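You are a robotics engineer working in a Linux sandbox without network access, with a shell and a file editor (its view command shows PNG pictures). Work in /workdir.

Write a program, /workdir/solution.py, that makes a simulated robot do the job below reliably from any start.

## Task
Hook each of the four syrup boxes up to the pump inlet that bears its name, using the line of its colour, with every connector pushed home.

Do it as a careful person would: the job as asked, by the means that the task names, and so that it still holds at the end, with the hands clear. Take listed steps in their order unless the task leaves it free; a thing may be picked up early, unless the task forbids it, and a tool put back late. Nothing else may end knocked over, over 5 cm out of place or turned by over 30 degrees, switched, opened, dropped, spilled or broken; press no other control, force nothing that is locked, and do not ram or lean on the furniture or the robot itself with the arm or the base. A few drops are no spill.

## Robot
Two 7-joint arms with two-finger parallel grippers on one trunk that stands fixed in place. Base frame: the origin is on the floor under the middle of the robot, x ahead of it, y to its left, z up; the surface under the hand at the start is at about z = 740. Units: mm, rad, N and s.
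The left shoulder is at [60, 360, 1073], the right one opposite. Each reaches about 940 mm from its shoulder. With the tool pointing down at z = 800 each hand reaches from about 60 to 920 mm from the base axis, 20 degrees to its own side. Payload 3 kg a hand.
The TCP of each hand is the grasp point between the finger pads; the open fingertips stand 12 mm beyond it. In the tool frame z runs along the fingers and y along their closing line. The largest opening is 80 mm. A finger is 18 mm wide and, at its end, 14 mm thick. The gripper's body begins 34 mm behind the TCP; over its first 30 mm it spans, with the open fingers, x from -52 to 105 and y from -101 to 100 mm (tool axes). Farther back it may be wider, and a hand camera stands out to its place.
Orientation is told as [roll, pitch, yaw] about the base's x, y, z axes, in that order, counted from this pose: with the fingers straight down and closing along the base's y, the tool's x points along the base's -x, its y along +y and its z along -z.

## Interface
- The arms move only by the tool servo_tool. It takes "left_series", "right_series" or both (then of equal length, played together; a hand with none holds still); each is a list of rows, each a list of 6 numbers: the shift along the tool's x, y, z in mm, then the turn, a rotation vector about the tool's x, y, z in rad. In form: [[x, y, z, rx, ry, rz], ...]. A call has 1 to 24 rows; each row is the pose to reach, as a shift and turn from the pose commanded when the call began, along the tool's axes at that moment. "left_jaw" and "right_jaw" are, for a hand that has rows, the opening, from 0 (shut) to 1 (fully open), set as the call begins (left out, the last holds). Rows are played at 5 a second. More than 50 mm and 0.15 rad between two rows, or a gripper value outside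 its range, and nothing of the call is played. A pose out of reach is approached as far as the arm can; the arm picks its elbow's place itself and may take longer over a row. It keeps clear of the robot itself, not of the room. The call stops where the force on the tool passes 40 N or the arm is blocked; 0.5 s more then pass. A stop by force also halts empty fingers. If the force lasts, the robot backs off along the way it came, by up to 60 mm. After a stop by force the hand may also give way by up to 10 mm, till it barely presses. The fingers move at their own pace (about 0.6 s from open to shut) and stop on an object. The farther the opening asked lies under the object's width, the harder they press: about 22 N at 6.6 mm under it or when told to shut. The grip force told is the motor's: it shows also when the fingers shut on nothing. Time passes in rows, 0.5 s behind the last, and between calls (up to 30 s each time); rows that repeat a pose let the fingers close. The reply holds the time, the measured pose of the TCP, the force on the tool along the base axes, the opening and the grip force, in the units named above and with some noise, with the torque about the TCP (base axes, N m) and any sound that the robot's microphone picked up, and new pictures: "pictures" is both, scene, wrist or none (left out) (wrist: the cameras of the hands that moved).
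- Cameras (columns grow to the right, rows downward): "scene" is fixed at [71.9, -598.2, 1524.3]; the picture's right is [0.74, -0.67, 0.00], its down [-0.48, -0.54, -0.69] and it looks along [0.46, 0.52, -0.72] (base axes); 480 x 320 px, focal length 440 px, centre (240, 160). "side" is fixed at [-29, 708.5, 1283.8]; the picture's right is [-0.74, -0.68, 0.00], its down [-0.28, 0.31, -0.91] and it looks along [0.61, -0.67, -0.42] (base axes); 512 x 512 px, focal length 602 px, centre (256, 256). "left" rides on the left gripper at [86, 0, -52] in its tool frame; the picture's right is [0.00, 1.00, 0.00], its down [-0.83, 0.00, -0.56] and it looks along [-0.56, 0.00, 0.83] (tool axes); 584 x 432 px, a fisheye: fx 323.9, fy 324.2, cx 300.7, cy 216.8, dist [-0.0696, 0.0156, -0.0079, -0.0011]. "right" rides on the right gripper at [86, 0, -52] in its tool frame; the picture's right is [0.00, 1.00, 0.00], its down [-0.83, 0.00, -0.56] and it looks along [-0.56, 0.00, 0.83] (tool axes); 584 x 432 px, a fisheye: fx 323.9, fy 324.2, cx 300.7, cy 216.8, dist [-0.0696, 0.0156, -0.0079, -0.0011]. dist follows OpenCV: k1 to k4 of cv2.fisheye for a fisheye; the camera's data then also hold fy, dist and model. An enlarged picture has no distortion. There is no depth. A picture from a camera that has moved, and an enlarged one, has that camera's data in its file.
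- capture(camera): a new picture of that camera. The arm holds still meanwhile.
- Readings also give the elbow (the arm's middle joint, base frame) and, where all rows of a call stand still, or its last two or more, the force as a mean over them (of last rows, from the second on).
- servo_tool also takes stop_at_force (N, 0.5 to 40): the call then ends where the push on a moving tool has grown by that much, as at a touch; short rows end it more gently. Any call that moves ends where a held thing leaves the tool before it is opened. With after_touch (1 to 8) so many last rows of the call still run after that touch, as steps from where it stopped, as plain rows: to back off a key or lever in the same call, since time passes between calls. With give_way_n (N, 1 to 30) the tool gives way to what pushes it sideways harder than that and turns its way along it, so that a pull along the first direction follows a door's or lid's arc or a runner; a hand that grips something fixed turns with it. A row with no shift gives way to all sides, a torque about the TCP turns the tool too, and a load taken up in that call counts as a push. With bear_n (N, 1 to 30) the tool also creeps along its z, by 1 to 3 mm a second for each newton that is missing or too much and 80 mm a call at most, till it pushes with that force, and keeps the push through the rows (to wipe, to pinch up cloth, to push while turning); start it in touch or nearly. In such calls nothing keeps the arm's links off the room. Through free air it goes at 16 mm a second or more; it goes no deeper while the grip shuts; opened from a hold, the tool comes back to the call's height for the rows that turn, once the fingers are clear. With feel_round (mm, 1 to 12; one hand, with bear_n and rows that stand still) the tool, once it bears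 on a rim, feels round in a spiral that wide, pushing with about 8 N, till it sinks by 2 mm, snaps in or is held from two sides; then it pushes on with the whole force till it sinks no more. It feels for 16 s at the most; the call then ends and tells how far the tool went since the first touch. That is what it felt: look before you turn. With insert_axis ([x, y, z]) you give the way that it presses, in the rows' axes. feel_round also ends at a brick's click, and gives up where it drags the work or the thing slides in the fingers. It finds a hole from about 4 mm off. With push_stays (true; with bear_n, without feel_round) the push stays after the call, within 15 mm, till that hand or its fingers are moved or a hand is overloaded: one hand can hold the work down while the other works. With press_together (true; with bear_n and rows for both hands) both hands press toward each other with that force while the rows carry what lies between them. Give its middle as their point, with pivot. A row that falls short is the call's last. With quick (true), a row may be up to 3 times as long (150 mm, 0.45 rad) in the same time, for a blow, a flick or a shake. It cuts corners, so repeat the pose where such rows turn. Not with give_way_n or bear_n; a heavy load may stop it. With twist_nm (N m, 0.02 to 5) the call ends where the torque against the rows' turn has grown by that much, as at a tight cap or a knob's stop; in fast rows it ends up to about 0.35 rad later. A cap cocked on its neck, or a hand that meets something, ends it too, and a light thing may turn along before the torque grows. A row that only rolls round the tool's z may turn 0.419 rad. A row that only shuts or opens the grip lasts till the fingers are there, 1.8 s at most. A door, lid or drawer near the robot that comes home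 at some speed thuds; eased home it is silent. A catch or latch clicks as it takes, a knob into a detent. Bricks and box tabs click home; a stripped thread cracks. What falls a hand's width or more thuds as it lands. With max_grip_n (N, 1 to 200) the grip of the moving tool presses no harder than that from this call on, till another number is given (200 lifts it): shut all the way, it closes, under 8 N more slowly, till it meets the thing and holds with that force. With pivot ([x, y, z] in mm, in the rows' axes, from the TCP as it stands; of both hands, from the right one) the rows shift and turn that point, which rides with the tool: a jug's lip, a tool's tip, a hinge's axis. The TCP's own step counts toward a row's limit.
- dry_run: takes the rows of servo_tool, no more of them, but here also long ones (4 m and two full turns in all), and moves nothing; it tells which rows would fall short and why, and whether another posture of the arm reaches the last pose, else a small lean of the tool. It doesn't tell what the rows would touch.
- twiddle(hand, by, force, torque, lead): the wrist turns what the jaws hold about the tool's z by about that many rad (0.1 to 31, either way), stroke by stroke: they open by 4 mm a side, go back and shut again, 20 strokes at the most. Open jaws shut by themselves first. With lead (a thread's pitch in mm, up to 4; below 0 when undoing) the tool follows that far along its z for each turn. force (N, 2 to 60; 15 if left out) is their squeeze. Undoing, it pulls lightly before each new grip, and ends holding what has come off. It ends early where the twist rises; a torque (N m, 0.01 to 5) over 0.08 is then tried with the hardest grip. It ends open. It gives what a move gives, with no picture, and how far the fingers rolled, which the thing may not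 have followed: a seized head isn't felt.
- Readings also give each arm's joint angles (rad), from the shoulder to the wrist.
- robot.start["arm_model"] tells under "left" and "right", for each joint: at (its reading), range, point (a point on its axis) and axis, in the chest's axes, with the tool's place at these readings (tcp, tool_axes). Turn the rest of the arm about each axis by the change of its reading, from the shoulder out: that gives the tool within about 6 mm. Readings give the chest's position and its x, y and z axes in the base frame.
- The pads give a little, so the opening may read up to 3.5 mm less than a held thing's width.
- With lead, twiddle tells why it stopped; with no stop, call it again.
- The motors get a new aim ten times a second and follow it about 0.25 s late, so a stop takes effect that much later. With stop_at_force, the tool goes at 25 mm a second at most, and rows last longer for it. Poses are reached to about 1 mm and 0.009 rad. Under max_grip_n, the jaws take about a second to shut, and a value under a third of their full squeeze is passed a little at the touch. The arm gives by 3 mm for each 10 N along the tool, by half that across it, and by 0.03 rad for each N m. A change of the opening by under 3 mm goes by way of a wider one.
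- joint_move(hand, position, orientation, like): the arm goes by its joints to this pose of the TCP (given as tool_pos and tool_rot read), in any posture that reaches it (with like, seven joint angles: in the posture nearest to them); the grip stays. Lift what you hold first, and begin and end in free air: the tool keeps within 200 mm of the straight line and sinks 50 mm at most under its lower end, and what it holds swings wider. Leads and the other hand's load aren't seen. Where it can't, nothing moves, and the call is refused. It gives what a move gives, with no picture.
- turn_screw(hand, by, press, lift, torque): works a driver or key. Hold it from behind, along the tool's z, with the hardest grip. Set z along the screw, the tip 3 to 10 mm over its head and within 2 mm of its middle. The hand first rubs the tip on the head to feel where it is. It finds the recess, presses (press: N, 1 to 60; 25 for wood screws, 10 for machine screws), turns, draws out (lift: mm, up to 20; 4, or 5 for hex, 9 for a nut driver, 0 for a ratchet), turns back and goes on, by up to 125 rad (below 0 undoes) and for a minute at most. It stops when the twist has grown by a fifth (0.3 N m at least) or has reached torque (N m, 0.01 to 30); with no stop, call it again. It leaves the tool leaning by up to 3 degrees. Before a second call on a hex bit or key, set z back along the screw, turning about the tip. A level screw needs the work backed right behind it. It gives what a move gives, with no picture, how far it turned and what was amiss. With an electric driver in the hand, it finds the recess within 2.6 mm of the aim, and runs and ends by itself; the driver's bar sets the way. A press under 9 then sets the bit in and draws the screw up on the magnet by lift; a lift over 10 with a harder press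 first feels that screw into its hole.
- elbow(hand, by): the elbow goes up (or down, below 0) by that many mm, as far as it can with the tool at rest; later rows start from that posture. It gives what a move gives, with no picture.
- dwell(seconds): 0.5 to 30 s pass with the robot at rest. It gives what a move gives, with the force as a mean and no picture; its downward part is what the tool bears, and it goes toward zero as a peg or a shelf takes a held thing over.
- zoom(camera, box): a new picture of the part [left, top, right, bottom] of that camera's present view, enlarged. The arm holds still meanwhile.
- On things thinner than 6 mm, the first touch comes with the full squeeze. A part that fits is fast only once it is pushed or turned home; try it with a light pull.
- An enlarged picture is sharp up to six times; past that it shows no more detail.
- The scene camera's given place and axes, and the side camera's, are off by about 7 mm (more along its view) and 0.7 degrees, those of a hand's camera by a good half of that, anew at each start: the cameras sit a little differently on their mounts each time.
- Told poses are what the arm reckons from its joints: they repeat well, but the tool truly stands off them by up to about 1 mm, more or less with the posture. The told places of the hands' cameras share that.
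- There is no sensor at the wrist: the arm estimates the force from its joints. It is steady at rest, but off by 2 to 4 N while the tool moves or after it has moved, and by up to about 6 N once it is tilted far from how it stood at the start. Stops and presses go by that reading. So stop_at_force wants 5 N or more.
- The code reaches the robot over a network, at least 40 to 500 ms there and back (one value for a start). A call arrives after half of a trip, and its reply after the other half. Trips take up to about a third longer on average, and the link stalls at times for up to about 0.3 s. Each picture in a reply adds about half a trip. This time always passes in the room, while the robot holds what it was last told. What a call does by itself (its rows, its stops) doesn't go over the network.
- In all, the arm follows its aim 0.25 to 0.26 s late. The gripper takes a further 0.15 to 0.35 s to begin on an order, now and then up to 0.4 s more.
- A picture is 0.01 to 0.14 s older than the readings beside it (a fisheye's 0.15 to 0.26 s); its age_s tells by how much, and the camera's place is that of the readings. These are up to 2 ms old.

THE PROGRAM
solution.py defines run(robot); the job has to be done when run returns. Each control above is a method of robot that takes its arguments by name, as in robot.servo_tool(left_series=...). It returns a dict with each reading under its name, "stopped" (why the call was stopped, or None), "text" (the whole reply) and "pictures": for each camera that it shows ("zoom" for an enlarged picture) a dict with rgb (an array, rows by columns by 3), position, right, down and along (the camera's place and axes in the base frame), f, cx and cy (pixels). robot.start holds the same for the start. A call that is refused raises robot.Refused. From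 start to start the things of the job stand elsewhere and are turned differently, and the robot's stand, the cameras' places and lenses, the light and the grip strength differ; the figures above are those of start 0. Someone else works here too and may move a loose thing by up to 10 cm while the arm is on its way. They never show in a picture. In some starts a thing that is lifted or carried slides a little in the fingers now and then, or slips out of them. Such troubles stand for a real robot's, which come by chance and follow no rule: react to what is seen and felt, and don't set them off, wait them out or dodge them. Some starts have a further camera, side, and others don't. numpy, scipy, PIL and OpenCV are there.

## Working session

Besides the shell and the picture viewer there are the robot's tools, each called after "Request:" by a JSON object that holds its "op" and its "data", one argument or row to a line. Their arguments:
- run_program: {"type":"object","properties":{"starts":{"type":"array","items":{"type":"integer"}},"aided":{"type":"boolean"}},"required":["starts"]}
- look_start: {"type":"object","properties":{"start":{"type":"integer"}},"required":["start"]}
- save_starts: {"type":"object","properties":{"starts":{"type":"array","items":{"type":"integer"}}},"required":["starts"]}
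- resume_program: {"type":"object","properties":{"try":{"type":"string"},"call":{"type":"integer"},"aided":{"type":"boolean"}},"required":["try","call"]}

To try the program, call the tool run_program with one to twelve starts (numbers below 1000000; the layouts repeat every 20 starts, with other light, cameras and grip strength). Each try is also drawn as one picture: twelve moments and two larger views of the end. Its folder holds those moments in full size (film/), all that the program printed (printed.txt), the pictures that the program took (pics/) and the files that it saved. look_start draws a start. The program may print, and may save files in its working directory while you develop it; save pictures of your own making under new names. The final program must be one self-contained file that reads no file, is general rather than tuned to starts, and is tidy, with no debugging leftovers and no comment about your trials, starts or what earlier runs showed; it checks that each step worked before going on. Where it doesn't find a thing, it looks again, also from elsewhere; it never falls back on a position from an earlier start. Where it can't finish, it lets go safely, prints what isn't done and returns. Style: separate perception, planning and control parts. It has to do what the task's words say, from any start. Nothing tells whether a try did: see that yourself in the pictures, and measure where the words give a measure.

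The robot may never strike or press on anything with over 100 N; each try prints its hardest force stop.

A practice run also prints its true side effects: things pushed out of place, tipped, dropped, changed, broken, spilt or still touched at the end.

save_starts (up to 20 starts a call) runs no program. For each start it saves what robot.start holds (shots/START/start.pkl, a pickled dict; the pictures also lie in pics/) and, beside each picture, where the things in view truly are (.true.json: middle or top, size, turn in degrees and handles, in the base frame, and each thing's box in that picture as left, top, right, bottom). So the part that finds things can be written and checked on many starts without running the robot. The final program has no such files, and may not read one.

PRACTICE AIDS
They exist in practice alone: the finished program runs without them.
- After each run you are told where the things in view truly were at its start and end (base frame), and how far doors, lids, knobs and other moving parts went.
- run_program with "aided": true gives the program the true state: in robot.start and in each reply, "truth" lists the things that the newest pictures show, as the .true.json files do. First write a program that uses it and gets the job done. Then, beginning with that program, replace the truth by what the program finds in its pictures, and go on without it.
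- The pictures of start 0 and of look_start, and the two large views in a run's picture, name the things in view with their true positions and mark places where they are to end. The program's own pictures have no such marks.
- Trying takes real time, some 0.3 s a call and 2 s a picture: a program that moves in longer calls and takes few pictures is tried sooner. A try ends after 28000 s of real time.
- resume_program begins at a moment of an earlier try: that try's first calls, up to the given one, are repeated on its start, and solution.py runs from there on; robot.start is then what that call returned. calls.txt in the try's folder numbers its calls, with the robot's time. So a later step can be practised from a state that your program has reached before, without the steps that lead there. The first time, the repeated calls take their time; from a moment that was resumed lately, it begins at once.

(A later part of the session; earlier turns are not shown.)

```bash
cd /workdir; cat dev/p6_control.py
```

```text
# ======================================================================================
# Control
# ======================================================================================

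MOST_ACTIONS = 55
MOST_GAP = 2.5
ASTRIDE_OPENING = 15.0


class Setback(Exception):
    """A step didn't work; the job looks again and plans anew."""


class Link:
    """The robot, with its latest readings and all that it has heard."""

    def __init__(self, robot):
        self.robot, self.readings, self.sounds = robot, dict(robot.start), []

    def note(self, reply):
        self.readings.update(reply)
        self.sounds.append(reply.get("heard") or "")
        return reply

    def listen(self):
        """Gives a function that tells whether a sound has been heard from now on."""
        first = len(self.sounds)
        return lambda sound: any(sound in heard for heard in self.sounds[first:])


class Hand:
    """One arm with its gripper and its camera."""

    ELBOW_UP = [0.0, -0.55, 0.0, 2.4, 0.0, 1.35, 0.0]

    def __init__(self, link, name):
        self.link, self.robot, self.name = link, link.robot, name
        self.first_picture, self.first_pose = self.robot.start["pictures"][name], self.pose
        self.mount, self.white = np.zeros(6), None

    def reading(self, what):
        return np.array(self.link.readings[f"{self.name}_{what}"], float)

    @property
    def pose(self):
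        return Pose(self.reading("tool_pos"), Rotation.from_euler("xyz", self.reading("tool_rot")).as_matrix() @ TOOL_DOWN)

    @property
    def width(self):
        return float(self.reading("grip_width"))

    def is_at(self, pose, distance, angle):
        off = pose.inverse() @ self.pose
        return np.linalg.norm(off.p) < distance and np.linalg.norm(turn_of(off.R)) < angle

    def rows_to(self, poses):
        base = self.pose.inverse()
        return [np.r_[step.p, turn_of(step.R)].tolist() for step in (base @ pose for pose in poses)]

    def play(self, rows, opening=None, **options):
        if opening is not None:
            options[f"{self.name}_jaw"] = opening / 80.0
        return self.link.note(self.robot.servo_tool(**{f"{self.name}_series": rows}, **options))

    def reaches(self, path):
        return "fall short" not in self.robot.dry_run(**{f"{self.name}_series": self.rows_to(path)})["text"]

    def follow(self, path, step=40.0, guard=None, opening=None, rest=0):
        """Goes along a path; a touch of `guard` newtons, or not getting there, is a setback."""
        poses = steps_along(self.pose, path, step, 0.11)
        options = {"stop_at_force": guard} if guard else {}
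        while poses:
            rows, reached, poses = self.rows_to(poses[:20]), poses[:20][-1], poses[20:]
            reply = self.play(rows + ([] if poses else rows[-1:] * rest), opening, **options)
            if reply["stopped"]:
                slipped = "left the tool" in reply["stopped"]
                raise Setback(f"the {self.name} hand {'lost its hold' if slipped else 'was held up on its way'}")
            if not self.is_at(reached, 15.0, 0.1):
                raise Setback(f"the {self.name} hand fell short")
            poses = steps_along(self.pose, poses[:1], 1.2 * step, 0.14) + poses[1:]

    def go_by(self, routes, rest=0):
        """Goes with care by the first of the routes that is in its reach."""
        route = next((route for route in routes if self.reaches(route)), None)
        if route is None:
            raise Setback(f"the {self.name} hand has no way to go")
        self.follow(route, guard=12.0, rest=rest)

    def carry(self, obstacles, goal, shape, heights, rest=0):
        self.go_by(carry_routes(self.name, obstacles, self.pose, goal, shape, heights), rest)

    def settle(self, pose, guard=12.0):
        """Goes to a pose close by and takes out what it is off by."""
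        for _ in range(3):
            self.follow([pose], step=8.0, guard=guard)
            if self.is_at(pose, 0.8, 0.01):
                break

    def creep(self, shift, step, limit=None):
        """Moves by a small shift, slowly, till the push grows by `limit`."""
        count = int(np.clip(np.ceil(np.linalg.norm(shift) / step), 1, 24))
        rows = [np.r_[self.pose.R.T @ shift * (k + 1) / count, 0, 0, 0].tolist() for k in range(count)]
        self.play(rows, **({"stop_at_force": limit} if limit else {}))

    def jerk(self, shift):
        self.play(self.rows_to([self.pose.shifted(shift)] * 2), quick=True)

    def feel_in(self, axis):
        """Presses what it holds along an axis, and feels round for the hole if it meets a rim."""
        self.play([[0.0] * 6] * 3, bear_n=13.0, feel_round=8.0, insert_axis=(self.pose.R.T @ axis).tolist())

    def grip(self, opening):
        self.play([[0.0] * 6] * 3, opening)
        return self.width

    def rise(self, z=CLEAR_Z):
        """Goes up by whatever way the arm can; where a tube holds it back, it gives way to the pull."""
        for attempt in range(4):
            if self.pose.p[2] < z - 15.0:
                pull = self.reading("contact_force") * [1, 1, 0]
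                give = 40.0 * unit(pull) if attempt and np.linalg.norm(pull) > 3.5 else 0.0
                with suppress(Setback):
                    self.go_by(ways_up(self.pose.shifted(give), z, SHOULDERS[self.name]))

    def view_of(self, picture):
        return View(picture, self.pose, self.mount, self.white, self.width)

    def look(self):
        return self.view_of(self.robot.capture(camera=self.name)["pictures"][self.name])

    def look_closely(self, point, radius):
        lens = View(self.first_picture, self.first_pose, self.mount)
        spot = self.first_pose.to_world(self.pose.to_local(point))
        size = np.array(lens.rgb.shape[1::-1])
        half = np.clip(radius / lens.mm_per_pixel(spot), 45.0, 140.0)
        centre = np.clip(lens.project(spot), half, size - half)
        box = [int(edge) for edge in np.r_[centre - half, centre + half]]
        return self.view_of(self.robot.zoom(camera=self.name, box=box)["pictures"]["zoom"])

    def go_looking(self, pose):
        """Goes, open, toward a pose above everything on the table; a picture is of use from wherever it gets to."""
        with suppress(Setback):
            self.follow([pose], guard=12.0 if self.pose.p[2] < CLEAR_Z - 45.0 else None, opening=80.0, rest=3)

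    def go_elbow_up(self, pose):
        """Goes to a pose high above the table, in the posture that leaves its joints the most play."""
        if self.is_at(pose, 5.0, 0.03):
            return
        self.rise(CLEAR_Z + 60.0)
        if self.pose.p[2] > CLEAR_Z - 45.0:
            turned = Rotation.from_matrix(pose.R @ TOOL_DOWN).as_euler("xyz")
            with suppress(self.robot.Refused):
                self.link.note(self.robot.joint_move(hand=self.name, position=pose.p.tolist(),
                                                     orientation=turned.tolist(), like=self.ELBOW_UP))
        self.go_looking(pose)


class Observer:
    """Keeps up with what is where, from the hands' cameras."""

    SURVEY = [((330, 290, 1190), 0, -8), ((300, 400, 1030), -45, 12), ((270, 150, 1000), 0, 22), ((300, 0, 1030), 45, 12)]
    FURTHER = [((330, 480, 1020), 10, 18), ((250, 330, 1010), 0, 22), ((400, 280, 1030), 35, 12), ((380, 20, 1020), 0, 15)]
    LOOKOUTS = [(-275, 300, 1190), (-130, 200, 1190), (-200, 430, 1190), (-40, 320, 1170)]

    def __init__(self, hands):
        self.hands = hands
        self.ports, self.plugged, self.propped, self.area = {}, {}, [], None
        self.corrections, self.doubted = [], []

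    def tour(self, hand, stops):
        views = []
        for place, yaw, lean in stops:
            side = SIDE[hand.name]
            hand.go_looking(camera_at(np.multiply(place, [1, side, 1]), side * np.radians(yaw), np.radians(lean)))
            view = hand.look()
            if hand.white is None:
                table = view.project(grid_of(np.arange(350.0, 470, 5), np.arange(-250.0, 250, 5) + view.camera.p[1], TABLE_Z))
                hand.white = view.white = np.median(view.sample(table).reshape(-1, 3), 0)
            views.append(view)
        self.stand_by(hand)
        return views, [sighting for view in views for sighting in sight_ports(view)]

    @staticmethod
    def stand_by(hand):
        hand.go_elbow_up(camera_at([400.0, 380.0 * SIDE[hand.name], 1190.0], 0.0, 0.0))

    def survey(self):
        """Finds the ports, and from them how each camera sits on its hand."""
        sightings = []
        for hand in self.hands:
            self.stand_by(hand)
        for hand in self.hands:
            hand.mount = np.zeros(6)
            views, seen = self.tour(hand, self.SURVEY)
            hand.mount = fit_mount(views, seen)
            sightings += [remounted(sighting, hand.mount) for sighting in seen]
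        for stop, hand in product(self.FURTHER, self.hands):
            if min(len(agreeing(sightings, port)) for port in PORTS) < 2:
                sightings += self.tour(hand, [stop])[1]
        groups = {port: agreeing(sightings, port) for port in PORTS}
        self.ports.update({port: median_pose([s.pose for s in group]) for port, group in groups.items() if group})
        self.propped = propped_boxes(groups)

    @property
    def pump(self):
        return blocks_of(self.ports)[-1].face.p

    def park(self, hand, lookout=LOOKOUTS[0]):
        place = np.multiply(lookout, [1, SIDE[hand.name], 1]) + self.pump * [1, 1, 0]
        hand.go_elbow_up(camera_at(place, 0.0, np.radians(-8.0)))

    def nearest_hand(self, point):
        return self.hands[int(point[1] < self.pump[1])]

    def check_boxes(self, views):
        """Finds anew each box whose ring is no longer where it was."""
        for port in (port for port in PORTS if port.kind == "box"):
            hand = self.nearest_hand(self.ports[port].p)
            ring = fit_ring(views[hand], self.ports[port])
            if not (ring and ring.support > 0.4 and apart(ring.pose, self.ports[port]) < 5.0):
                self.find_box(hand, port)
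                self.park(hand)

    def find_box(self, hand, port):
        old = self.ports[port]
        for swing in np.radians([0.0, 25.0, -25.0]):
            yaw = 0.5 * old.yaw + swing
            hand.go_looking(camera_at(at_height(old, 1020.0).p - 280.0 * heading(yaw), yaw, np.radians(14.0)))
            view = hand.look()
            rings = [fit_ring(view, old)] + find_rings(view, old.p)
            rings = [ring for ring in rings if ring and ring.support > 0.5 and ring.port(hand.white) == port]
            if rings:
                found = max(rings, key=lambda ring: ring.support).pose
                self.ports[port] = old if port in self.plugged and apart(found, old) < 3.0 else found
                break

    def refine(self, hand, port):
        """Takes a port's place from close by; where the held tube hides too much of its ring, only checks it."""
        face = self.ports[port]
        view = hand.look_closely(face.p, 45.0)
        ring = fit_ring(view, face, yaw_sigma=0.005)
        if ring and apart(ring.pose, face) < 10.0:
            self.ports[port] = ring.pose.along(np.clip(ring.pose.to_local(face.p)[0], -3.0, 3.0) / 2)
        elif not shows_ring(view, face, port.colour):
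            raise Setback("the port is not where it was")

    def corrected(self, guess):
        """What closer looks have made of a connector that seems to lie so."""
        for seemed, found in self.corrections:
            if seemed.colour == guess.colour and apart(seemed.pose, guess.pose) < 6.0:
                guess = found
        return guess

    def forget(self, connector):
        self.corrections = [(seemed, found) for seemed, found in self.corrections
                            if seemed.colour != connector.colour or apart(seemed.pose, connector.pose) > 40.0]

    def loose_ends(self, colour, tops):
        """The connectors of a colour that aren't plugged in: the best of what looks like one."""
        seats = [seat(self.ports[port]) for port in self.plugged if port.colour == colour]
        found = []
        for hand, top in tops.items():
            for score, guess in top.connectors(colour):
                seated = any(np.linalg.norm(top.view.at_height(pose.p, LYING_Z) - guess.pose.p) < 22.0 for pose in seats)
                if (guess.pose.p[1] - self.pump[1]) * SIDE[hand.name] > -10.0 and not seated:
                    known = self.corrected(guess)
                    doubts = sum(c.colour == colour and apart(c.pose, known.pose) < 12.0 for c in self.doubted)
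                    found.append((score + 0.5 * (known is not guess) - 0.5 * doubts, known))
        ends = []
        for score, guess in sorted(found, key=lambda entry: -entry[0]):
            if score > LEAST_SCORE and len(ends) < 2 - len(seats) and all(apart(end.pose, guess.pose) > 20.0 for end in ends):
                ends.append(guess)
        return ends

    def tube(self, colour, tops):
        seats = [seat(self.ports[port]) for port in self.plugged if port.colour == colour]
        parts = []
        for hand, top in tops.items():
            points = top.tube_points(colour)
            parts.append(tube_heights(top.view, points[(points[:, 1] - self.pump[1]) * SIDE[hand.name] > -10.0], seats))
        return np.vstack(parts)

    def scene(self, lookout):
        """What lies where now; each hand looks at its own half of the table."""
        for hand in self.hands:
            self.park(hand, lookout)
        views = {hand: hand.look() for hand in self.hands}
        self.check_boxes(views)
        xs, outward = self.pump[0] + np.arange(-TABLE_BEFORE_PUMP, 100.0), np.arange(-70.0, TABLE_BESIDE_PUMP)
        tops = {hand: TopView(view, xs, np.sort(self.pump[1] + SIDE[hand.name] * outward), blocks_of(self.ports))
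                for hand, view in views.items()}
        loose = [end for colour in COLOURS for end in self.loose_ends(colour, tops)]
        if self.area is None:
            places = np.array([c.pose.p[:2] for c in loose] + [pose.p[:2] for pose in self.ports.values()])
            self.area = np.array([places.min(0) - [0.0, 60.0], places.max(0) + [0.0, 60.0]])
        tubes = {colour: self.tube(colour, tops) for colour in COLOURS}
        return Scene(dict(self.ports), set(self.plugged), self.propped, loose, tubes, self.area)

    def confirm(self, hand, connector, grasp):
        """Looks at a connector from right above; gives the picture and the connector as that shows it."""
        hand.go_looking(overhead_pose(hand.name, connector.pose, grasp))
        view = hand.look_closely(connector.pose.p, 75.0)
        found = find_again(view, connector, blocks_of(self.ports))
        if not found:
            self.forget(connector)
            self.doubted.append(connector)
            raise Setback(f"the {connector.colour} connector is not where it was")
        self.corrections.append((connector, found))
        if apart(found.pose, connector.pose) > 8.0 or abs(wrap(found.pose.yaw - connector.pose.yaw)) > 0.3:
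            raise Setback(f"the {connector.colour} connector lies otherwise than it seemed to")
        return view, found

    def gap(self, hand, port):
        """How far a port's connector is seen to stand out from its seat, or None where the port is empty."""
        face, roll = self.ports[port], self.plugged[port].roll
        there = False
        for aside in (0.0, 70.0):
            place = at_height(face.along(-25.0), 1110.0).shifted(aside * np.sign(self.pump[1] - face.p[1]) * face.R[:, 1]).p
            hand.go_elbow_up(camera_at(place, 0.5 * face.yaw, np.radians(-8.0)))
            view = hand.look_closely(seat(face).p, 50.0)
            gap = gap_to_seat(view, port, face, roll)
            if gap is not None:
                return gap
            there |= shows_colour(view, seat(face), port.colour)
        return 0.0 if there else None


class Job:
    """Looks, picks the best action that a hand can reach, does it, and so on till all is plugged."""

    def __init__(self, robot):
        self.link = Link(robot)
        self.hands = [Hand(self.link, name) for name in HANDS]
        self.observer, self.planner = Observer(self.hands), Planner()
        self.skills = {Plug: self.plug, Shift: self.shift, Tug: self.shift, Drag: self.drag, Nudge: self.nudge}
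        self.pressed = Counter()

    def run(self):
        self.observer.survey()
        if len(self.observer.ports) == len(PORTS):
            self.work()
        for hand in self.hands:
            self.observer.stand_by(hand)
        for port in PORTS:
            if port not in self.observer.plugged:
                print(f"Not done: the {SYRUPS[port.colour]} line is not in its {port.kind} port.")

    def work(self):
        """Acts till nothing is left to do; looks over the plugs then, and whenever one is heard to come out."""
        for _ in range(MOST_ACTIONS):
            heard = self.link.listen()
            acted = len(self.observer.plugged) < len(PORTS) and self.act()
            if (heard("pop") or not acted) and self.all_seated() and not acted:
                return

    def act(self):
        """Does one action; looks from further places if it finds none. False if there is none at all."""
        for lookout in Observer.LOOKOUTS:
            scene = self.observer.scene(lookout)
            hand, action = self.choose(scene)
            if action:
                try:
                    self.skills[type(action)](hand, scene, action)
                    self.planner.note(action, worked=True)
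                except Setback as setback:
                    print(f"Trying again: {setback}.")
                    self.planner.note(action, worked=False)
                hand.rise()
                self.observer.park(hand)
                if isinstance(action, Tug):
                    self.observer.survey()
                return True
        return False

    def choose(self, scene):
        for action in self.planner.actions(scene):
            hand, path = self.hands[HANDS.index(action.hand)], action.way(scene)
            self.make_room(hand, path)
            if hand.reaches(path + [at_height(path[-1], CLEAR_Z - 70.0)]):
                return hand, action
        return None, None

    def make_room(self, hand, path):
        """Takes the other hand out to its side if the path comes near it."""
        other = next(other for other in self.hands if other is not hand)
        side = SIDE[other.name]
        if min(side * (other.pose.p[1] - pose.p[1]) for pose in path) < 300.0:
            other.go_elbow_up(camera_at([330.0, 620.0 * side, 1190.0], 0.0, 0.0))

    def hover(self, hand, scene, action, opening):
        """Brings the hand over a connector and finds exactly how that lies."""
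        above, rough = self.observer.confirm(hand, action.connector, action.grasp)
        pick = rough.pose @ action.grasp
        if solids(scene, action.connector).clearance([pick], hand_shape(opening))[0] < 0.0:
            raise Setback(f"the hand has no room at the {rough.colour} connector")
        if not hand.reaches([at_height(pick, CLEAR_Z), pick]):
            raise Setback(f"the {hand.name} hand can't get down to the {rough.colour} connector")
        hand.follow([at_height(pick, CLEAR_Z)])
        hand.follow([pick.shifted(80.0 * UP)], guard=15.0, rest=3)
        self.observer.forget(rough)
        return exact_pose(above, hand.look_closely(rough.pose.p, 42.0), rough.pose)

    @staticmethod
    def lay_down(hand, obstacles, goal, shape):
        """Carries what the hand holds to a pose on the table, or failing that lowers it where it is."""
        heights = goal.p[2] + np.array([32.0, 55.0, 80.0])
        heights = np.unique(np.maximum(heights, min(hand.pose.p[2], heights[-1])))
        try:
            hand.carry(obstacles, goal.shifted(10.0 * UP), shape, heights)
        finally:
            if hand.width > 3.0:
                hand.creep((goal.p[2] + 0.5 - hand.pose.p[2]) * UP, 1.5, 7.0)

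    def shift(self, hand, scene, action):
        lying = self.hover(hand, scene, action, PINCH_OPENING)
        pick = tilted_pose(lying.p, lying.yaw, np.clip(lying.pitch, -0.2, 0.2)) @ action.grasp
        obstacles, shape = solids(scene, action.connector), hand_shape(32.0, action.grasp)
        hand.follow([pick.shifted(20.0 * UP)], guard=12.0, opening=PINCH_OPENING)
        hand.settle(pick.shifted(9.0 * UP))
        hand.creep(-9.0 * UP, 1.5, 7.0)
        try:
            if not 27.0 < hand.grip(0.0) < 39.0:
                raise Setback(f"the fingers missed the {action.connector.colour} connector")
            if isinstance(action, Tug):
                with suppress(Setback):
                    hand.carry(obstacles, action.stroke[0], shape, action.stroke[0].p[2:])
                    hand.jerk(action.stroke[1].p - action.stroke[0].p)
            self.lay_down(hand, obstacles, action.goal, shape)
        finally:
            hand.grip(PINCH_OPENING)

    def drag(self, hand, scene, action):
        self.observer.forget(self.observer.confirm(hand, action.connector, action.grasp)[1])
        _, above, pick = action.way_down()
        hand.follow([above], opening=TUBE_OPENING)
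        hand.follow([pick.shifted(30.0 * UP)], guard=15.0)
        hand.settle(pick.shifted(12.0 * UP))
        hand.creep(-12.0 * UP, 1.5, 7.0)
        try:
            if not 2.0 < hand.grip(0.0) < 10.0:
                raise Setback(f"the fingers missed the {action.connector.colour} tube")
            self.lay_down(hand, solids(scene), action.goal, hand_shape(8.0))
        finally:
            hand.grip(TUBE_OPENING)

    def nudge(self, hand, scene, action):
        above, start, end, _ = action.way(scene)
        hand.follow([above], opening=0.0)
        hand.follow([start], guard=12.0)
        hand.creep(end.p - start.p + 4.0 * unit(end.p - start.p), 2.0, 30.0)
        hand.follow([start])

    def plug(self, hand, scene, action):
        grasp = self.take_by_collar(hand, scene, action)
        try:
            self.carry_to_port(hand, scene, action, grasp)
            self.push_home(hand, action.port, action.roll, grasp)
            self.observer.plugged[action.port] = action
        except Setback:
            if hand.width > 3.0:
                goals = resting_places(scene, action.connector, action.port, {}, 15.0)[0] or [action.connector.pose]
                with suppress(Setback):
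                    self.lay_down(hand, solids(scene, action.connector), goals[0] @ grasp, hand_shape(12.0, grasp))
            raise
        finally:
            self.release_collar(hand, grasp)

    def take_by_collar(self, hand, scene, action):
        """Shuts the fingers on the collar, up against the body; gives the tool's pose in the connector's frame."""
        lying = as_taken(self.hover(hand, scene, action, COLLAR_OPENING), lean_of(action.grasp))
        behind = above_table(lying.along(-5.0) @ action.grasp, hand_shape(COLLAR_OPENING))
        hand.follow([behind.shifted(30.0 * UP)], guard=12.0, opening=COLLAR_OPENING)
        hand.settle(behind.shifted(22.0 * UP))
        with suppress(Setback):
            hand.settle(behind, guard=8.0)
        if not hand.is_at(behind, 5.0, 0.05):
            raise Setback(f"the fingers can't get down to the {action.connector.colour} connector's collar")
        hand.grip(ASTRIDE_OPENING)
        hand.creep(8.0 * heading(lying.yaw), 1.5, 8.0)
        if not 7.5 < hand.grip(0.0) < 11.5:
            self.release_collar(hand, action.grasp)
            raise Setback(f"the fingers missed the {action.connector.colour} connector's collar")
        return Pose(np.r_[action.grasp.p[:2], lying.to_local(hand.pose.p)[2]], action.grasp.R)

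    @staticmethod
    def release_collar(hand, grasp):
        hand.grip(COLLAR_OPENING)
        held = hand.pose @ grasp.inverse()
        with suppress(Setback):
            hand.follow([held.along(-3.0) @ grasp, held.along(-5.0).shifted(30.0 * held.R[:, 2]) @ grasp], step=8.0, guard=15.0)

    def carry_to_port(self, hand, scene, action, grasp):
        """Brings the connector before its port, and takes the port's place from close by."""
        face = scene.ports[action.port]
        view_from = viewing_pose(seat(face, action.roll), grasp)
        obstacles, shape = solids(scene, action.connector), hand_shape(12.0, grasp)
        hand.carry(obstacles, view_from, shape, view_from.p[2:], rest=3)
        if hand.width < 7.5:
            raise Setback(f"the {action.connector.colour} connector slipped")
        self.observer.refine(hand, action.port)

    def push_home(self, hand, port, roll, grasp):
        """Feels the spigot into the port and pushes till it clicks; draws it out again if it doesn't."""
        seated, heard = seat(self.observer.ports[port], roll), self.link.listen()
        axis = seated.R[:, 0]

        def missing():
            return ((seated @ grasp).p - hand.pose.p) @ axis

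        hand.follow([seated.along(-SPIGOT_LENGTH - 12.0) @ grasp], guard=12.0)
        hand.settle(seated.along(-SPIGOT_LENGTH - 5.0) @ grasp)
        hand.feel_in(axis)
        for limit in (14.0, 18.0):
            if not heard("snap") and missing() < SPIGOT_LENGTH - 2.0:
                hand.creep((max(missing(), 0.0) + 3.5) * axis, 0.6, limit)
        if heard("snap") or missing() < SPIGOT_LENGTH / 2:
            self.press(hand, port, roll, grasp, 13.0 if heard("snap") else 22.0)
        if not heard("snap"):
            hand.grip(0.0)
            hand.creep((missing() - SPIGOT_LENGTH - 12.0) * axis, 2.0)
            raise Setback("the connector didn't click home")

    def press(self, hand, port, roll, grasp, force):
        """Presses a connector flush, with the fingers loosely astride its collar; notes how deep the port's face is."""
        face = self.observer.ports[port]
        home = seat(face, roll) @ grasp
        missing = (home.p - hand.pose.p) @ face.R[:, 0]
        hand.grip(ASTRIDE_OPENING)
        with suppress(Setback):
            hand.follow([home.shifted(-(missing + 1.5) * face.R[:, 0])], step=2.0, guard=8.0)
        hand.creep((max(missing, 0.0) + 7.0) * face.R[:, 0], 0.6, force)
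        self.observer.ports[port] = face.along((hand.pose.p - home.p) @ face.R[:, 0])

    def all_seated(self):
        """Looks at each plugged port from above; False if one was empty or had to be pressed home again."""
        seated = True
        for hand in self.hands:
            self.observer.park(hand)
        for hand in self.hands:
            ports = [port for port in self.observer.plugged if self.observer.nearest_hand(self.observer.ports[port].p) is hand]
            for port in sorted(ports, key=lambda port: self.observer.ports[port].p[1]):
                self.make_room(hand, [self.observer.ports[port]])
                seated &= self.check_seated(hand, port)
            self.observer.park(hand)
        return seated

    def check_seated(self, hand, port):
        gap = self.observer.gap(hand, port)
        if gap is None:
            print(f"Trying again: the {port.colour} connector has come out of its {port.kind} port.")
            del self.observer.plugged[port]
            return False
        if gap > MOST_GAP and self.pressed[port] < 2:
            self.pressed[port] += 1
            self.press_again(hand, self.observer.plugged[port], gap)
            return False
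        return True

    def press_again(self, hand, plug, gap):
        seated = seat(self.observer.ports[plug.port], plug.roll)
        behind = seated.along(-gap - 5.0) @ plug.grasp
        above = behind.shifted(30.0 * seated.R[:, 2])
        with suppress(Setback):
            hand.go_by([at_height(above, z), above] for z in (CLEAR_Z, CLEAR_Z - 35.0))
            hand.grip(COLLAR_OPENING)
            hand.settle(behind, guard=8.0)
            self.press(hand, plug.port, plug.roll, plug.grasp, 16.0)
            self.release_collar(hand, plug.grasp)
        hand.rise()


def run(robot):
    Job(robot).run()
```

```bash
cd /workdir; cat dev/p5_plan.py
```

```text
# ======================================================================================
# Planning
# ======================================================================================

CLEAR_Z = TABLE_Z + BOX_HEIGHT + 55.0
LEANS = np.radians([23.0, 19.0, 27.0, 15.0, 31.0])
ROLLS = np.radians(np.arange(-40.0, 41.0, 5.0))
PINCH_LEANS = np.radians([10.0, 20.0, 28.0, 33.0, 0.0, -10.0, -20.0, -30.0])
COLLAR_OPENING, PINCH_OPENING, TUBE_OPENING = 22.0, 45.0, 34.0
BACK = np.array([-1.0, 0.0, 0.0])
EASY_STRAIN, MOST_STRAIN = 25.0, 110.0
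MOST_MOVES, MOST_TUGS = 10, 3


def balls(low, high, radius, step):
    """Balls (x, y, z, radius) that line a rounded box."""
    low, high = np.add(low, radius), np.subtract(high, radius)
    points = grid_of(*(np.linspace(a, b, 2 + int((b - a) / step)) for a, b in zip(low, high))).reshape(-1, 3)
    points = points[(np.isclose(points, low) | np.isclose(points, high)).any(1)]
    return np.c_[points, np.full(len(points), radius)]


HAND_SHAPE = np.vstack([
    balls((-19, -101, -100), (19, 101, -34), 10, 12),
    balls((-52, -17, -80), (-15, 17, -44), 4, 10),
    balls((70, -14, -80), (92, 14, -49), 3, 8),
    balls((19, -14, -95), (108, 14, -67), 4, 15),
    balls((-52, -52, -290), (52, 52, -100), 40, 30)])
FINGER_SHAPE = np.vstack([balls((-9, 0, -12), (9, 14, 12), 1.5, 6), balls((-10, 4, -34), (10, 30, -12), 4, 10)])
CONNECTOR_SHAPE = np.vstack([balls(-BODY_HALF, BODY_HALF, 4, 8), balls((COLLAR_END, -6, -6), (SPIGOT_END, 6, 6), 5.5, 6)])


def hand_shape(opening, grasp=None):
    """The hand as balls in the tool's frame; with a grasp, also the connector that it holds."""
    finger = FINGER_SHAPE + [0.0, opening / 2, 0.0, 0.0]
    held = [np.c_[grasp.to_local(CONNECTOR_SHAPE[:, :3]), CONNECTOR_SHAPE[:, 3]]] if grasp else []
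    return np.vstack([HAND_SHAPE, finger, finger * [1, -1, 1, 1]] + held)


def fingertip_reach(lean):
    return 9.0 * np.cos(lean) + 12.0 * np.sin(lean)


def lean_of(tool):
    return float(np.arccos(np.clip(-tool.R[2, 2], -1.0, 1.0)))


def facing(tool):
    """The heading in which a hand's camera looks."""
    return wrap(tool.yaw - np.pi)


def camera_at(place, yaw, lean):
    """The pose of the tool that puts its camera at a place."""
    axes = tool_axes(yaw, lean)
    return Pose(np.asarray(place, float) - axes @ CAMERA_IN_TOOL, axes)


def strain(hand, tools):
    """For each pose of a tool, by how much the arm is more folded, stretched or cocked at the wrist than it likes."""
    pointing = np.array([tool.R[:, 2] for tool in tools])
    wrists = np.array([tool.p for tool in tools]) - WRIST_LENGTH * pointing
    outward = wrists - SHOULDERS[hand]
    along, across = np.sum(outward * pointing, 1), np.linalg.norm(np.cross(outward, pointing), axis=1) - WRIST_OFFSET
    span = np.hypot(along, across)
    spread = np.arccos(np.clip((span ** 2 + FOREARM ** 2 - UPPER_ARM ** 2) / (2 * span * FOREARM), -1.0, 1.0))
    wrist_bend = np.arctan2(across, along) - spread - FOREARM_KINK
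    to_other_arm = np.linalg.norm((wrists - SHOULDERS[hand] * [1, -1, 1])[:, :2], axis=1)
    excess = np.array([235.0 - span, -100.0 * wrist_bend, 0.1 * (span - 520.0), 2.0 * (span - 680.0), 270.0 - to_other_arm])
    return np.maximum(excess, 0).sum(0)


def strain_from_above(hand, tools):
    """For each pose of a tool, the worst strain on the way straight down to it."""
    lifted = [[at_height(tool, z) for tool in tools] for z in (CLEAR_Z - 110.0, CLEAR_Z)]
    return np.max([strain(hand, poses) for poses in [tools] + lifted], 0)


def collar_grasp(lean):
    """The tool in the connector's frame with the fingers on the collar, right behind the body."""
    depth = 12.0 * np.cos(lean) + 9.0 * np.sin(lean)
    return Pose(np.array([-BODY_HALF[0] - fingertip_reach(lean), 0.0, depth + 2.0 - BODY_HALF[2]]), tool_axes(0.0, lean))


def pinch_grasp(yaw, lean):
    """The tool in the connector's frame with the fingertips on the body's two ends."""
    axes = tool_axes(yaw, lean)
    return Pose(-17.5 * axes[:, 2], axes)


def above_table(tool, shape, gap=1.5):
    """The pose, raised if need be so that the shape keeps off the table."""
    lowest = np.min(tool.to_world(shape[:, :3])[:, 2] - shape[:, 3])
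    return tool.shifted(max(TABLE_Z + gap - lowest, 0.0) * UP)


def as_taken(pose, lean):
    """The frame in which to take a connector by its collar: unrolled, and pitched as far as the hand can follow."""
    pitch = np.clip(pose.pitch, LEANS.min() - lean - 0.15, LEANS.max() - lean + 0.02)
    return tilted_pose(pose.along(-BODY_HALF[0]).p, pose.yaw, pitch).along(BODY_HALF[0])


def steps_along(start, path, step, turn_step):
    poses = []
    for a, b in zip([start] + path, path):
        count = np.ceil(max(np.linalg.norm(b.p - a.p) / step, np.linalg.norm(turn_of(a.R.T @ b.R)) / turn_step, 1e-3))
        poses += [a.towards(b, (k + 1) / count) for k in range(int(count))]
    return poses


class Obstacles:
    """Things on the table as maps of the distance to them, one map for each height."""

    ORIGIN, SIZE, CELL = np.array([50.0, -800.0]), (600, 1067), 1.5

    def __init__(self, outlines=(), points=np.zeros((0, 3))):
        masks = {}
        for outline in outlines:
            mask = masks.setdefault(4 * np.ceil(outline[:, 2].max() / 4), np.ones(self.SIZE, np.uint8))
            cv2.fillConvexPoly(mask, cv2.convexHull(np.stack(self.cells(outline)[::-1], -1).astype(np.int32)), 0)
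        tops = TABLE_Z + 8 * np.ceil((points[:, 2] + TUBE_RADIUS - TABLE_Z) / 8)
        for top in np.unique(tops):
            masks.setdefault(top, np.ones(self.SIZE, np.uint8))[self.cells(points[tops == top])] = 0
        self.layers = [(top, self.CELL * cv2.distanceTransform(mask, cv2.DIST_L2, 5)) for top, mask in masks.items()]

    def cells(self, points):
        cells = np.clip(np.rint((points[..., :2] - self.ORIGIN) / self.CELL).astype(int), 0, np.array(self.SIZE) - 1)
        return cells[..., 0], cells[..., 1]

    def clearance(self, poses, shape):
        """For each pose the gap between the shape there and the nearest thing."""
        points = np.array([pose.to_world(shape[:, :3]) for pose in poses], np.float32).reshape(len(poses), len(shape), 3)
        cells = self.cells(points)
        gaps = np.full(points.shape[:2], 500.0, np.float32)
        for top, distance in self.layers:
            gaps = np.minimum(gaps, np.hypot(distance[cells], np.maximum(points[..., 2] - top, 0)))
        return (gaps - shape[:, 3]).min(1)


def connector_outlines(pose):
    parts = ((-BODY_HALF, BODY_HALF), ((COLLAR_END, -6, -6), (SPIGOT_END, 6, 6)))
    return [pose.to_world(list(product(*zip(low, high)))) for low, high in parts]


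def solids(scene, without=None):
    """Boxes, pump and connectors."""
    poses = [c.pose for c in scene.loose if c is not without] + [seat(scene.ports[port]) for port in scene.plugged]
    return Obstacles([corners_of(block) for block in blocks_of(scene.ports)] + sum(map(connector_outlines, poses), []))


def other_tubes(scene, connector):
    return Obstacles(points=np.vstack([points for colour, points in scene.tubes.items() if colour != connector.colour]))


def carry_routes(hand, obstacles, start, goal, shape, heights):
    """Free ways by which to carry something up, round the boxes' near side and down; the easiest first."""
    routes = []
    for z in list(heights) + [CLEAR_Z - 70.0, CLEAR_Z - 35.0, CLEAR_Z]:
        first, last = at_height(start, z), at_height(goal, z)
        middle = first.towards(last, 0.5)
        detours = [[], [Pose(middle.p, first.R)], [Pose(middle.p, last.R)], [middle.shifted(-40.0 * BACK)]]
        detours += [[pose.shifted(back * BACK) for pose in poses] for back in (30.0, 60.0, 100.0, 150.0)
                    for poses in ([middle], [first, last])]
        for detour in detours:
            poses = [first] + steps_along(first, detour + [last], 10.0, 0.08)
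            gaps = obstacles.clearance(poses, shape)
            if gaps.min() >= min(14.0, gaps[0] - 1.0, gaps[-1] - 1.0):
                cost = strain(hand, poses).max() + 0.3 * (z - min(heights)) + 0.5 * len(poses) + 3.0 * len(detour)
                routes.append((cost, [first] + detour + [last, goal]))
    return [route for _, route in sorted(routes, key=lambda entry: entry[0])[:20]]


def ways_up(tool, z, shoulder):
    """Ways up for an empty hand: straight, or for a cramped arm with the tool tipped or away from the shoulder."""
    outward = unit((tool.p - shoulder) * [1, 1, 0])
    for away, tip in product((0.0, 60.0), (0.0, 0.3, 0.55, -0.35, 0.8)):
        yield [Pose(at_height(tool, z).p + away * outward, turn(tip * np.cross(outward, UP)) @ tool.R)]


def overhead_pose(hand, pose, grasp):
    """From where a hand looks down on a connector: right above it and facing as it will take it, if the arm allows."""
    place = at_height(pose, CLEAR_Z + 75.0).p
    inward = unit((SHOULDERS[hand] - place) * [1, 1, 0])
    options = np.array(list(product((1.0, 0.7, 0.4, 0.0), (0.0, 45.0, 90.0))))
    tools = [camera_at(place + nearer * inward, share * facing(pose @ grasp), np.radians(-15.0)) for share, nearer in options]
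    return tools[int(np.argmin(strain(hand, tools) + options @ [-30.0, 0.5]))]


def viewing_pose(home, grasp):
    """Where the hand stops on its way in, to look at the port."""
    return home.along(-36.0).shifted(68.0 * home.R[:, 2]) @ grasp


@dataclass
class Action:
    """Something that a hand does so that a connector gets into a port; `grasp` is the tool in the connector's frame."""
    hand: str
    port: Port
    connector: Connector
    grasp: Pose
    cost: float

    def way_down(self):
        pick = self.connector.pose @ self.grasp
        return [overhead_pose(self.hand, self.connector.pose, self.grasp), at_height(pick, CLEAR_Z), pick]


@dataclass
class Plug(Action):
    """Take a connector by its collar and push it into its port."""
    roll: float
    route: list
    easy: bool
    tube_gap: float

    def way(self, scene):
        home = seat(scene.ports[self.port], self.roll)
        return self.way_down() + self.route + [home.along(-28.0) @ self.grasp, home @ self.grasp]


@dataclass
class Shift(Action):
    """Pinch a connector by its ends and lay it where a hand can get at its collar; the tool goes to `goal`."""
    goal: Pose

    def way(self, _scene):
        way = self.way_down()
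        return way + [way[-1].shifted(35.0 * UP), self.goal.shifted(35.0 * UP), self.goal]


@dataclass
class Tug(Shift):
    """Jerk a tube out from under a box, too fast for the heavy box to follow, and lay its connector down."""
    stroke: list

    def way(self, scene):
        way = super().way(scene)
        return way[:-2] + self.stroke + way[-2:]


@dataclass
class Drag(Shift):
    """Draw a connector out of a corner by its tube."""


@dataclass
class Nudge(Action):
    """Push back a box that stands in the hand's way to a port."""
    box: Port
    distance: float

    def way(self, scene):
        start, end = (scene.ports[self.box].along(depth) @ self.grasp for depth in (-15.0, self.distance))
        return [at_height(start, CLEAR_Z), start, end, start]


def ends_and_ports(scene):
    """Each loose connector with the port that it goes to; of two, the left one goes to the left port."""
    pairs = []
    for colour in COLOURS:
        ends = sorted((c for c in scene.loose if c.colour == colour), key=lambda c: c.pose.p[1])
        ports = sorted((p for p in PORTS if p.colour == colour and p not in scene.plugged), key=lambda p: scene.ports[p].p[1])
        if len(ends) == 1 and len(ports) == 2:
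            ports = [ports[int(ends[0].pose.yaw > 0)]]
        pairs += zip(ends, ports)
    return pairs


Entry = namedtuple("Entry", "cost hand lean roll strain poses")


def entries(obstacles, port_pose, margin=4.0):
    """For each hand and lean that allow it, the best roll with which to push a connector home; the best first."""
    found = []
    for lean in LEANS:
        grasp, homes = collar_grasp(lean), [seat(port_pose, roll) for roll in ROLLS]
        ways = [[home.along(depth) @ grasp for depth in (1.5, -20.0)] for home in homes]
        room = obstacles.clearance(sum(ways, []), HAND_SHAPE).reshape(-1, 2).min(1)
        for hand in HANDS:
            strains = np.maximum(strain(hand, [viewing_pose(home, grasp) for home in homes]), strain(hand, [way[0] for way in ways]))
            costs = np.degrees(np.abs(ROLLS) + 0.8 * abs(lean - LEANS[0])) + 2.5 * np.maximum(11.0 - room, 0) + strains
            costs[(room < margin) | (strains > MOST_STRAIN)] = np.inf
            best = int(np.argmin(costs))
            if np.isfinite(costs[best]):
                found.append(Entry(costs[best], hand, lean, ROLLS[best], strains[best], ways[best]))
    return sorted(found, key=lambda entry: entry.cost)


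def nudges_for(scene, connector, port):
    """Pushes of a box that let a hand at a port: shut fingertips high on the box's face, the hand above its top."""
    fingertips = Pose(np.array([-fingertip_reach(LEANS[0]), 0.0, 108.0]), tool_axes(0.0, LEANS[0]))
    boxes = [box for box in PORTS if box.kind == "box" and box != port and apart(scene.ports[box], scene.ports[port]) < 280.0]
    for box, distance in product(boxes, (10.0, 20.0, 30.0, 40.0)):
        moved = replace(scene, ports={**scene.ports, box: scene.ports[box].along(distance)}, loose=[])
        if entries(solids(moved), scene.ports[port], 7.0):
            for hand in HANDS:
                cost = distance + strain(hand, [scene.ports[box] @ fingertips])[0]
                yield Nudge(hand, port, connector, fingertips, cost, box, distance)


def future_tube(scene, port):
    """Where a tube may hang once it is in a port: it curves down to the table and toward the pump's middle."""
    face = scene.ports[port]
    side = np.sign(face.to_local(blocks_of(scene.ports)[-1].face.p)[1])
    radius, run = grid_of([110.0, 170.0, 400.0], np.arange(0.0, 170.0, 4.0)).reshape(-1, 2).T
    back, aside = radius * np.sin(run / radius), side * radius * (1.0 - np.cos(run / radius))
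    return seat(face).to_world(np.c_[COLLAR_END - back, aside, hanging_height(run) - PORT_Z])


def in_the_way(scene, port, entry, poses):
    """Whether connectors that lie so are under the hand at a port, or would be hard to get at once that is plugged."""
    places = np.array([pose.along(-12.0).p[:2] for pose in poses])
    hand = np.vstack([np.c_[pose.to_world(HAND_SHAPE[:, :3]), HAND_SHAPE[:, 3]] for pose in entry.poses])
    low = hand[hand[:, 2] - hand[:, 3] < LYING_Z + BODY_HALF[2] + 6.0]
    under_hand = (cdist(places, low[:, :2]) < low[:, 3] + 42.0).any(1)
    under_tube = cdist(places, future_tube(scene, port)[:, :2]).min(1) < 42.0
    return under_hand | under_tube | (np.linalg.norm(places - scene.ports[port].p[:2], axis=1) < 135.0)


def spoils(scene, port, entries_elsewhere):
    """Whether a connector in this port, or its tube, would be in the hand's way at other ports."""
    later = Obstacles(connector_outlines(seat(scene.ports[port])), future_tube(scene, port))
    return any(later.clearance(entry.poses, HAND_SHAPE).min() < 7.0 for entry in entries_elsewhere)


def plugs_for(scene, connector, port):
    hard, soft = solids(scene, connector), other_tubes(scene, connector)
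    shape, options = hand_shape(COLLAR_OPENING), entries(hard, scene.ports[port])
    for entry in options:
        grasp = collar_grasp(entry.lean)
        poses = [connector.pose.along(back) @ grasp for back in (0.0, -5.0)]
        view_from = viewing_pose(seat(scene.ports[port], entry.roll), grasp)
        route = [at_height(poses[0], view_from.p[2]), view_from]
        worst = max(strain_from_above(entry.hand, poses).max(), strain(entry.hand, steps_along(route[0], route, 40.0, 0.3)).max())
        if hard.clearance(poses, shape).min() >= 4.0 and worst < MOST_STRAIN:
            cost = entry.cost + max(worst - entry.strain, 0.0)
            easy = worst < entry.strain + EASY_STRAIN and cost < options[0].cost + 2 * EASY_STRAIN
            yield Plug(entry.hand, port, connector, grasp, cost, entry.roll, route, easy, soft.clearance(poses, shape).min())


def shifts_for(scene, connector, port, lanes, least=15.0):
    """Ways to lay the connector where it can be taken by its collar, out of the way of the given entries."""
    hard, soft = solids(scene, connector), other_tubes(scene, connector)
    here, shape = connector.pose, hand_shape(PINCH_OPENING)
    options = list(product((-np.pi / 2, np.pi / 2), np.radians([0, -10, 10, -20, 20]), PINCH_LEANS))
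    grasps = [pinch_grasp(side + skew, tilt) for side, skew, tilt in options]
    picks = [here @ grasp for grasp in grasps]
    room = hard.clearance(picks, shape)
    costs = (np.degrees([abs(skew) + 0.2 * abs(tilt - PINCH_LEANS[0]) + 0.3 * abs(wrap(here.yaw + side))
                         for side, skew, tilt in options])
             + 3.0 * np.maximum(12.0 - room, 0) + 3.0 * np.maximum(2.0 - soft.clearance(picks, shape), 0))
    goals, goal_costs = resting_places(scene, connector, port, lanes, least) if room.max() >= 3.0 else ([], [])
    for hand in HANDS if goals else ():
        strains = strain_from_above(hand, picks)
        for k in [k for k in np.argsort(costs + strains) if room[k] >= 3.0 and strains[k] < MOST_STRAIN][:3]:
            side, _, tilt = options[k]
            tilts = np.array([tilt, max(tilt, 0.0)])
            tools = [goal @ pinch_grasp(side, then) for goal in goals for then in tilts]
            totals = 0.3 * np.add.outer(goal_costs, 100.0 * (tilts - tilt)).ravel() + strain_from_above(hand, tools)
            totals[hard.clearance(tools, shape) < 5.0] = np.inf
            if np.isfinite(totals.min()):
                yield Shift(hand, port, connector, grasps[k], costs[k] + strains[k] + totals.min(), tools[np.argmin(totals)])


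def tugs_for(scene, box):
    """Ways to free the tube that is nearest to a corner of a box. A tug along the box's face would drag the box."""
    corners = scene.ports[box].to_world([[0.0, side * BOX_WIDTH / 2, 0.0] for side in (-1, 1)])[:, :2]
    gaps = {colour: cdist(corners, tube[:, :2]).min(1, initial=np.inf) for colour, tube in scene.tubes.items()}
    colour = min(gaps, key=lambda colour: gaps[colour].min())
    pin = np.r_[corners[np.argmin(gaps[colour])], LYING_Z + 32.0]
    for connector, port in ends_and_ports(scene):
        if port.colour == colour and gaps[colour].min() < 20.0:
            away, hard = (connector.pose.p - pin)[:2], solids(scene, connector)
            for shift, slant in product(shifts_for(scene, connector, port, {}), np.radians([45.0, 55.0])):
                yaw = np.sign(away[1]) * (np.pi / 2 + slant)
                stroke = [level_pose(pin + (np.linalg.norm(away) + extra) * heading(yaw), yaw) @ shift.grasp
                          for extra in (-35.0, 55.0)]
                if hard.clearance(stroke, hand_shape(32.0, shift.grasp)).min() > 5.0:
                    cost = shift.cost + strain(shift.hand, stroke).max() - 60.0 * slant
                    yield Tug(**vars(replace(shift, cost=cost)), stroke=stroke)


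def free_stretches(tube, start):
    """Where a tube lies straight on the table: the place, its heading and how far along the tube from `start`."""
    points = np.vstack([start, tube[::16]])
    steps = cdist(points[:, :2], points[:, :2])
    for point, distance in zip(points, dijkstra(np.where(steps < 45.0, steps, 0.0), indices=0)):
        near = tube[np.linalg.norm(tube - point, axis=1) < 16.0, :2]
        if len(near) > 100 and 15.0 < distance < 380.0 and point[2] < LYING_Z:
            spread, ways = np.linalg.eigh(np.cov(near.T))
            if spread[1] > 6.0 * spread[0]:
                yield np.r_[near.mean(0), TABLE_Z], np.arctan2(ways[1, 1], ways[0, 1]), distance


def drags_for(scene, connector, port):
    """Places at which to take the connector's tube, each with a pull away from the connector and from the boxes."""
    hard, soft = solids(scene), other_tubes(scene, connector)
    shape = np.vstack([hand_shape(opening) for opening in (TUBE_OPENING, TUBE_OPENING / 3)])
    seats = [seat(scene.ports[other]) for other in scene.plugged if other.colour == connector.colour]
    drags = []
    for place, yaw, distance in free_stretches(scene.tubes[connector.colour], connector.pose.along(COLLAR_END - 8.0).p):
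        for skew, back in product((0.0, 0.4, -0.4, 0.7, -0.7), (0.9, 0.5, 0.1)):
            pick = Pose(place + 13.5 * UP, tool_axes(np.arctan(np.tan(yaw + skew)), 0.0))
            pull = (80.0 + 0.2 * distance) * unit(unit((place - connector.pose.p) * [1, 1, 0]) + back * BACK)
            goal = Pose(np.r_[np.clip((place + pull)[:2], *scene.area), pick.p[2] + 3.0], pick.R)
            taut = any(apart(goal, end) > max(apart(pick, end), LINE_LENGTH - distance - 120.0) for end in seats)
            room = hard.clearance([pick, goal], shape).min() if apart(pick, goal) > 30.0 and not taut else 0.0
            if room >= 6.0:
                crowded = max(4.0 - soft.clearance([pick], shape)[0], 0)
                cost = 0.3 * distance + 30.0 * (1.0 + abs(skew) - back) + max(20.0 - room, 0) + 12.0 * crowded
                drags += [Drag(hand, port, connector, connector.pose.inverse() @ pick,
                               cost + strain_from_above(hand, [pick, goal]).max(), goal) for hand in HANDS]
    return sorted(drags, key=lambda drag: drag.cost)[:60:10]


def resting_places(scene, connector, port, lanes, least):
    """Poses on the table, at least so far from a connector, at which a hand can take it for its port; and their costs.

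    A connector trails its stiff tube: wherever it is laid, it turns toward where that comes from.
    """
    hard, soft = solids(scene, connector), other_tubes(scene, connector)
    here, shape = connector.pose, hand_shape(COLLAR_OPENING)
    offsets = np.arange(-224.0, 225.0, 16.0)
    places = grid_of(here.p[0] + offsets, here.p[1] + offsets, LYING_Z).reshape(-1, 3)
    places = places[((places[:, :2] > scene.area[0]) & (places[:, :2] < scene.area[1])).all(1)]
    ends = [(seat(scene.ports[p]).p, 0.8 * LINE_LENGTH) for p in scene.plugged if p.colour == connector.colour]
    ends += [(c.pose.p, LINE_LENGTH + 20.0) for c in scene.loose if c.colour == connector.colour and c is not connector]
    for end, length in ends:
        places = places[np.linalg.norm(places - end, axis=1) < max(length, np.linalg.norm(here.p - end))]
    options = entries(solids(replace(scene, loose=[])), scene.ports[port])
    if not options or not len(places):
        return [], []
    local = here.to_local(places)
    distances = np.linalg.norm(local, axis=1)
    trailing = wrap(here.yaw + 0.6 * np.arctan2(local[:, 1], np.maximum(local[:, 0] + 170.0, 100.0)))
    goals = [level_pose(place, yaw) for place, yaw in zip(places, trailing)]
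    costs = distances + 0.7 * np.maximum(-local[:, 0], 0) + 2.0 * np.degrees(np.maximum(np.abs(trailing) - 1.75, 0))
    costs += 8.0 * np.maximum(6.0 - soft.clearance(goals, CONNECTOR_SHAPE), 0)
    for other, entry in lanes.items():
        costs += 250.0 * in_the_way(scene, other, entry, goals)
    room = hard.clearance(goals, CONNECTOR_SHAPE)
    for twist in (-0.25, 0.25):
        tools = [goal @ level_pose(np.zeros(3), twist) @ collar_grasp(options[0].lean) for goal in goals]
        room = np.minimum(room, hard.clearance(tools, shape))
        strains = {hand: strain_from_above(hand, tools) for hand in HANDS}
        costs += 4.0 * np.maximum(14.0 - soft.clearance(tools, shape), 0)
        costs += 1.5 * np.min([entry.cost - options[0].cost + strains[entry.hand] for entry in options], 0)
    costs += 5.0 * np.maximum(25.0 - room, 0)
    best = [k for k in np.argsort(costs) if room[k] >= 5.0 and distances[k] >= least][:60]
    return [goals[k] for k in best], costs[best]


class Planner:
    """Proposes what to do next, and remembers what has failed.

    The pump's ends go before the boxes' ends, as hardly a connector lies where their tubes come
    down. A port waits while the hand needs the room before it at another port. A connector is shifted
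    only where it can't well be taken as it lies, or where it is in the way; the more often it has been
    shifted, the less the planner asks of its place.
    """

    def __init__(self):
        self.failed, self.moves, self.tugs = [], Counter(), 0

    def note(self, action, worked):
        if isinstance(action, Tug):
            self.tugs += 1
        elif not isinstance(action, Plug):
            self.moves[action.port] += 1
        if not worked:
            self.failed.append(action)

    def failures(self, kind, connector):
        """How often an action of this kind has failed on the connector as it lies now."""
        return sum(type(action) is kind and action.connector.colour == connector.colour
                   and apart(action.connector.pose, connector.pose) < 12.0 for action in self.failed)

    def ranked(self, actions):
        """The actions by their cost, to which each failure of their like adds."""
        def cost(action):
            alike = [old for old in self.failed if (type(old), old.port, old.hand) == (type(action), action.port, action.hand)]
            return action.cost + sum(25.0 if np.allclose(old.grasp.R, action.grasp.R) else 12.0 for old in alike)

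        return sorted(actions, key=cost)

    def actions(self, scene):
        for box in scene.propped if self.tugs < MOST_TUGS else ():
            yield from self.ranked(tugs_for(scene, box))
        fixed = solids(replace(scene, loose=[]))
        ends, best = {}, {}
        for connector, port in ends_and_ports(scene):
            options = entries(fixed, scene.ports[port])
            if options:
                ends[port], best[port] = connector, options[0]
            elif self.moves[port] < MOST_MOVES:
                yield from self.ranked(nudges_for(scene, connector, port))
        rivals = {port: [best[other] for other in ends if other != port and other.kind == port.kind] for port in ends}
        rank = {port: (port.kind == "box", spoils(scene, port, rivals[port])) for port in ends}
        for counts, level in product(((0, 1), (2, 3)), sorted(set(rank.values()))):
            for actions in self.remedies(scene, ends, best, rank, level, counts):
                yield from self.ranked(actions)

    def remedies(self, scene, ends, best, rank, level, counts):
        """Groups of actions for the ports of one rank, the most direct first, of kinds that have failed so often."""
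        def due(kind, port):
            return self.failures(kind, ends[port]) == count and (kind is Plug or self.moves[port] < MOST_MOVES)

        def good_enough(plug):
            moves = self.moves[plug.port]
            return (plug.easy or moves >= 3) and (plug.tube_gap > 1.0 or moves >= 2 and not count)

        @cache
        def plugs(port):
            return list(plugs_for(scene, ends[port], port))

        hindering = {port: [other for other in ends if other != port and self.moves[other] < 3
                            and in_the_way(scene, port, best[port], [ends[other].pose])[0]]
                     for port in ends if rank[port] == level}
        stage = sorted(hindering, key=lambda port: (len(hindering[port]), -ends[port].pose.p[0]))
        to_move = [(port, moved) for port in stage for moved in hindering[port] or [port]]
        for count in counts:
            free = [port for port in stage if due(Plug, port) and not hindering[port]]
            yield from (filter(good_enough, plugs(port)) for port in free)
            for port, moved in (pair for pair in to_move if due(Shift, pair[1])):
                lanes = {other: best[other] for other in ends if other != moved and (other == port or rank[other] < rank[moved])}
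                yield shifts_for(scene, ends[moved], moved, lanes, 15.0 + 20.0 * min(self.moves[moved], 3))
            yield from map(plugs, free)
            yield from (drags_for(scene, ends[moved], moved) for _, moved in to_move if due(Drag, moved))
        for count, port in product(counts, stage):
            if hindering[port] and due(Plug, port):
                yield plugs(port)
```

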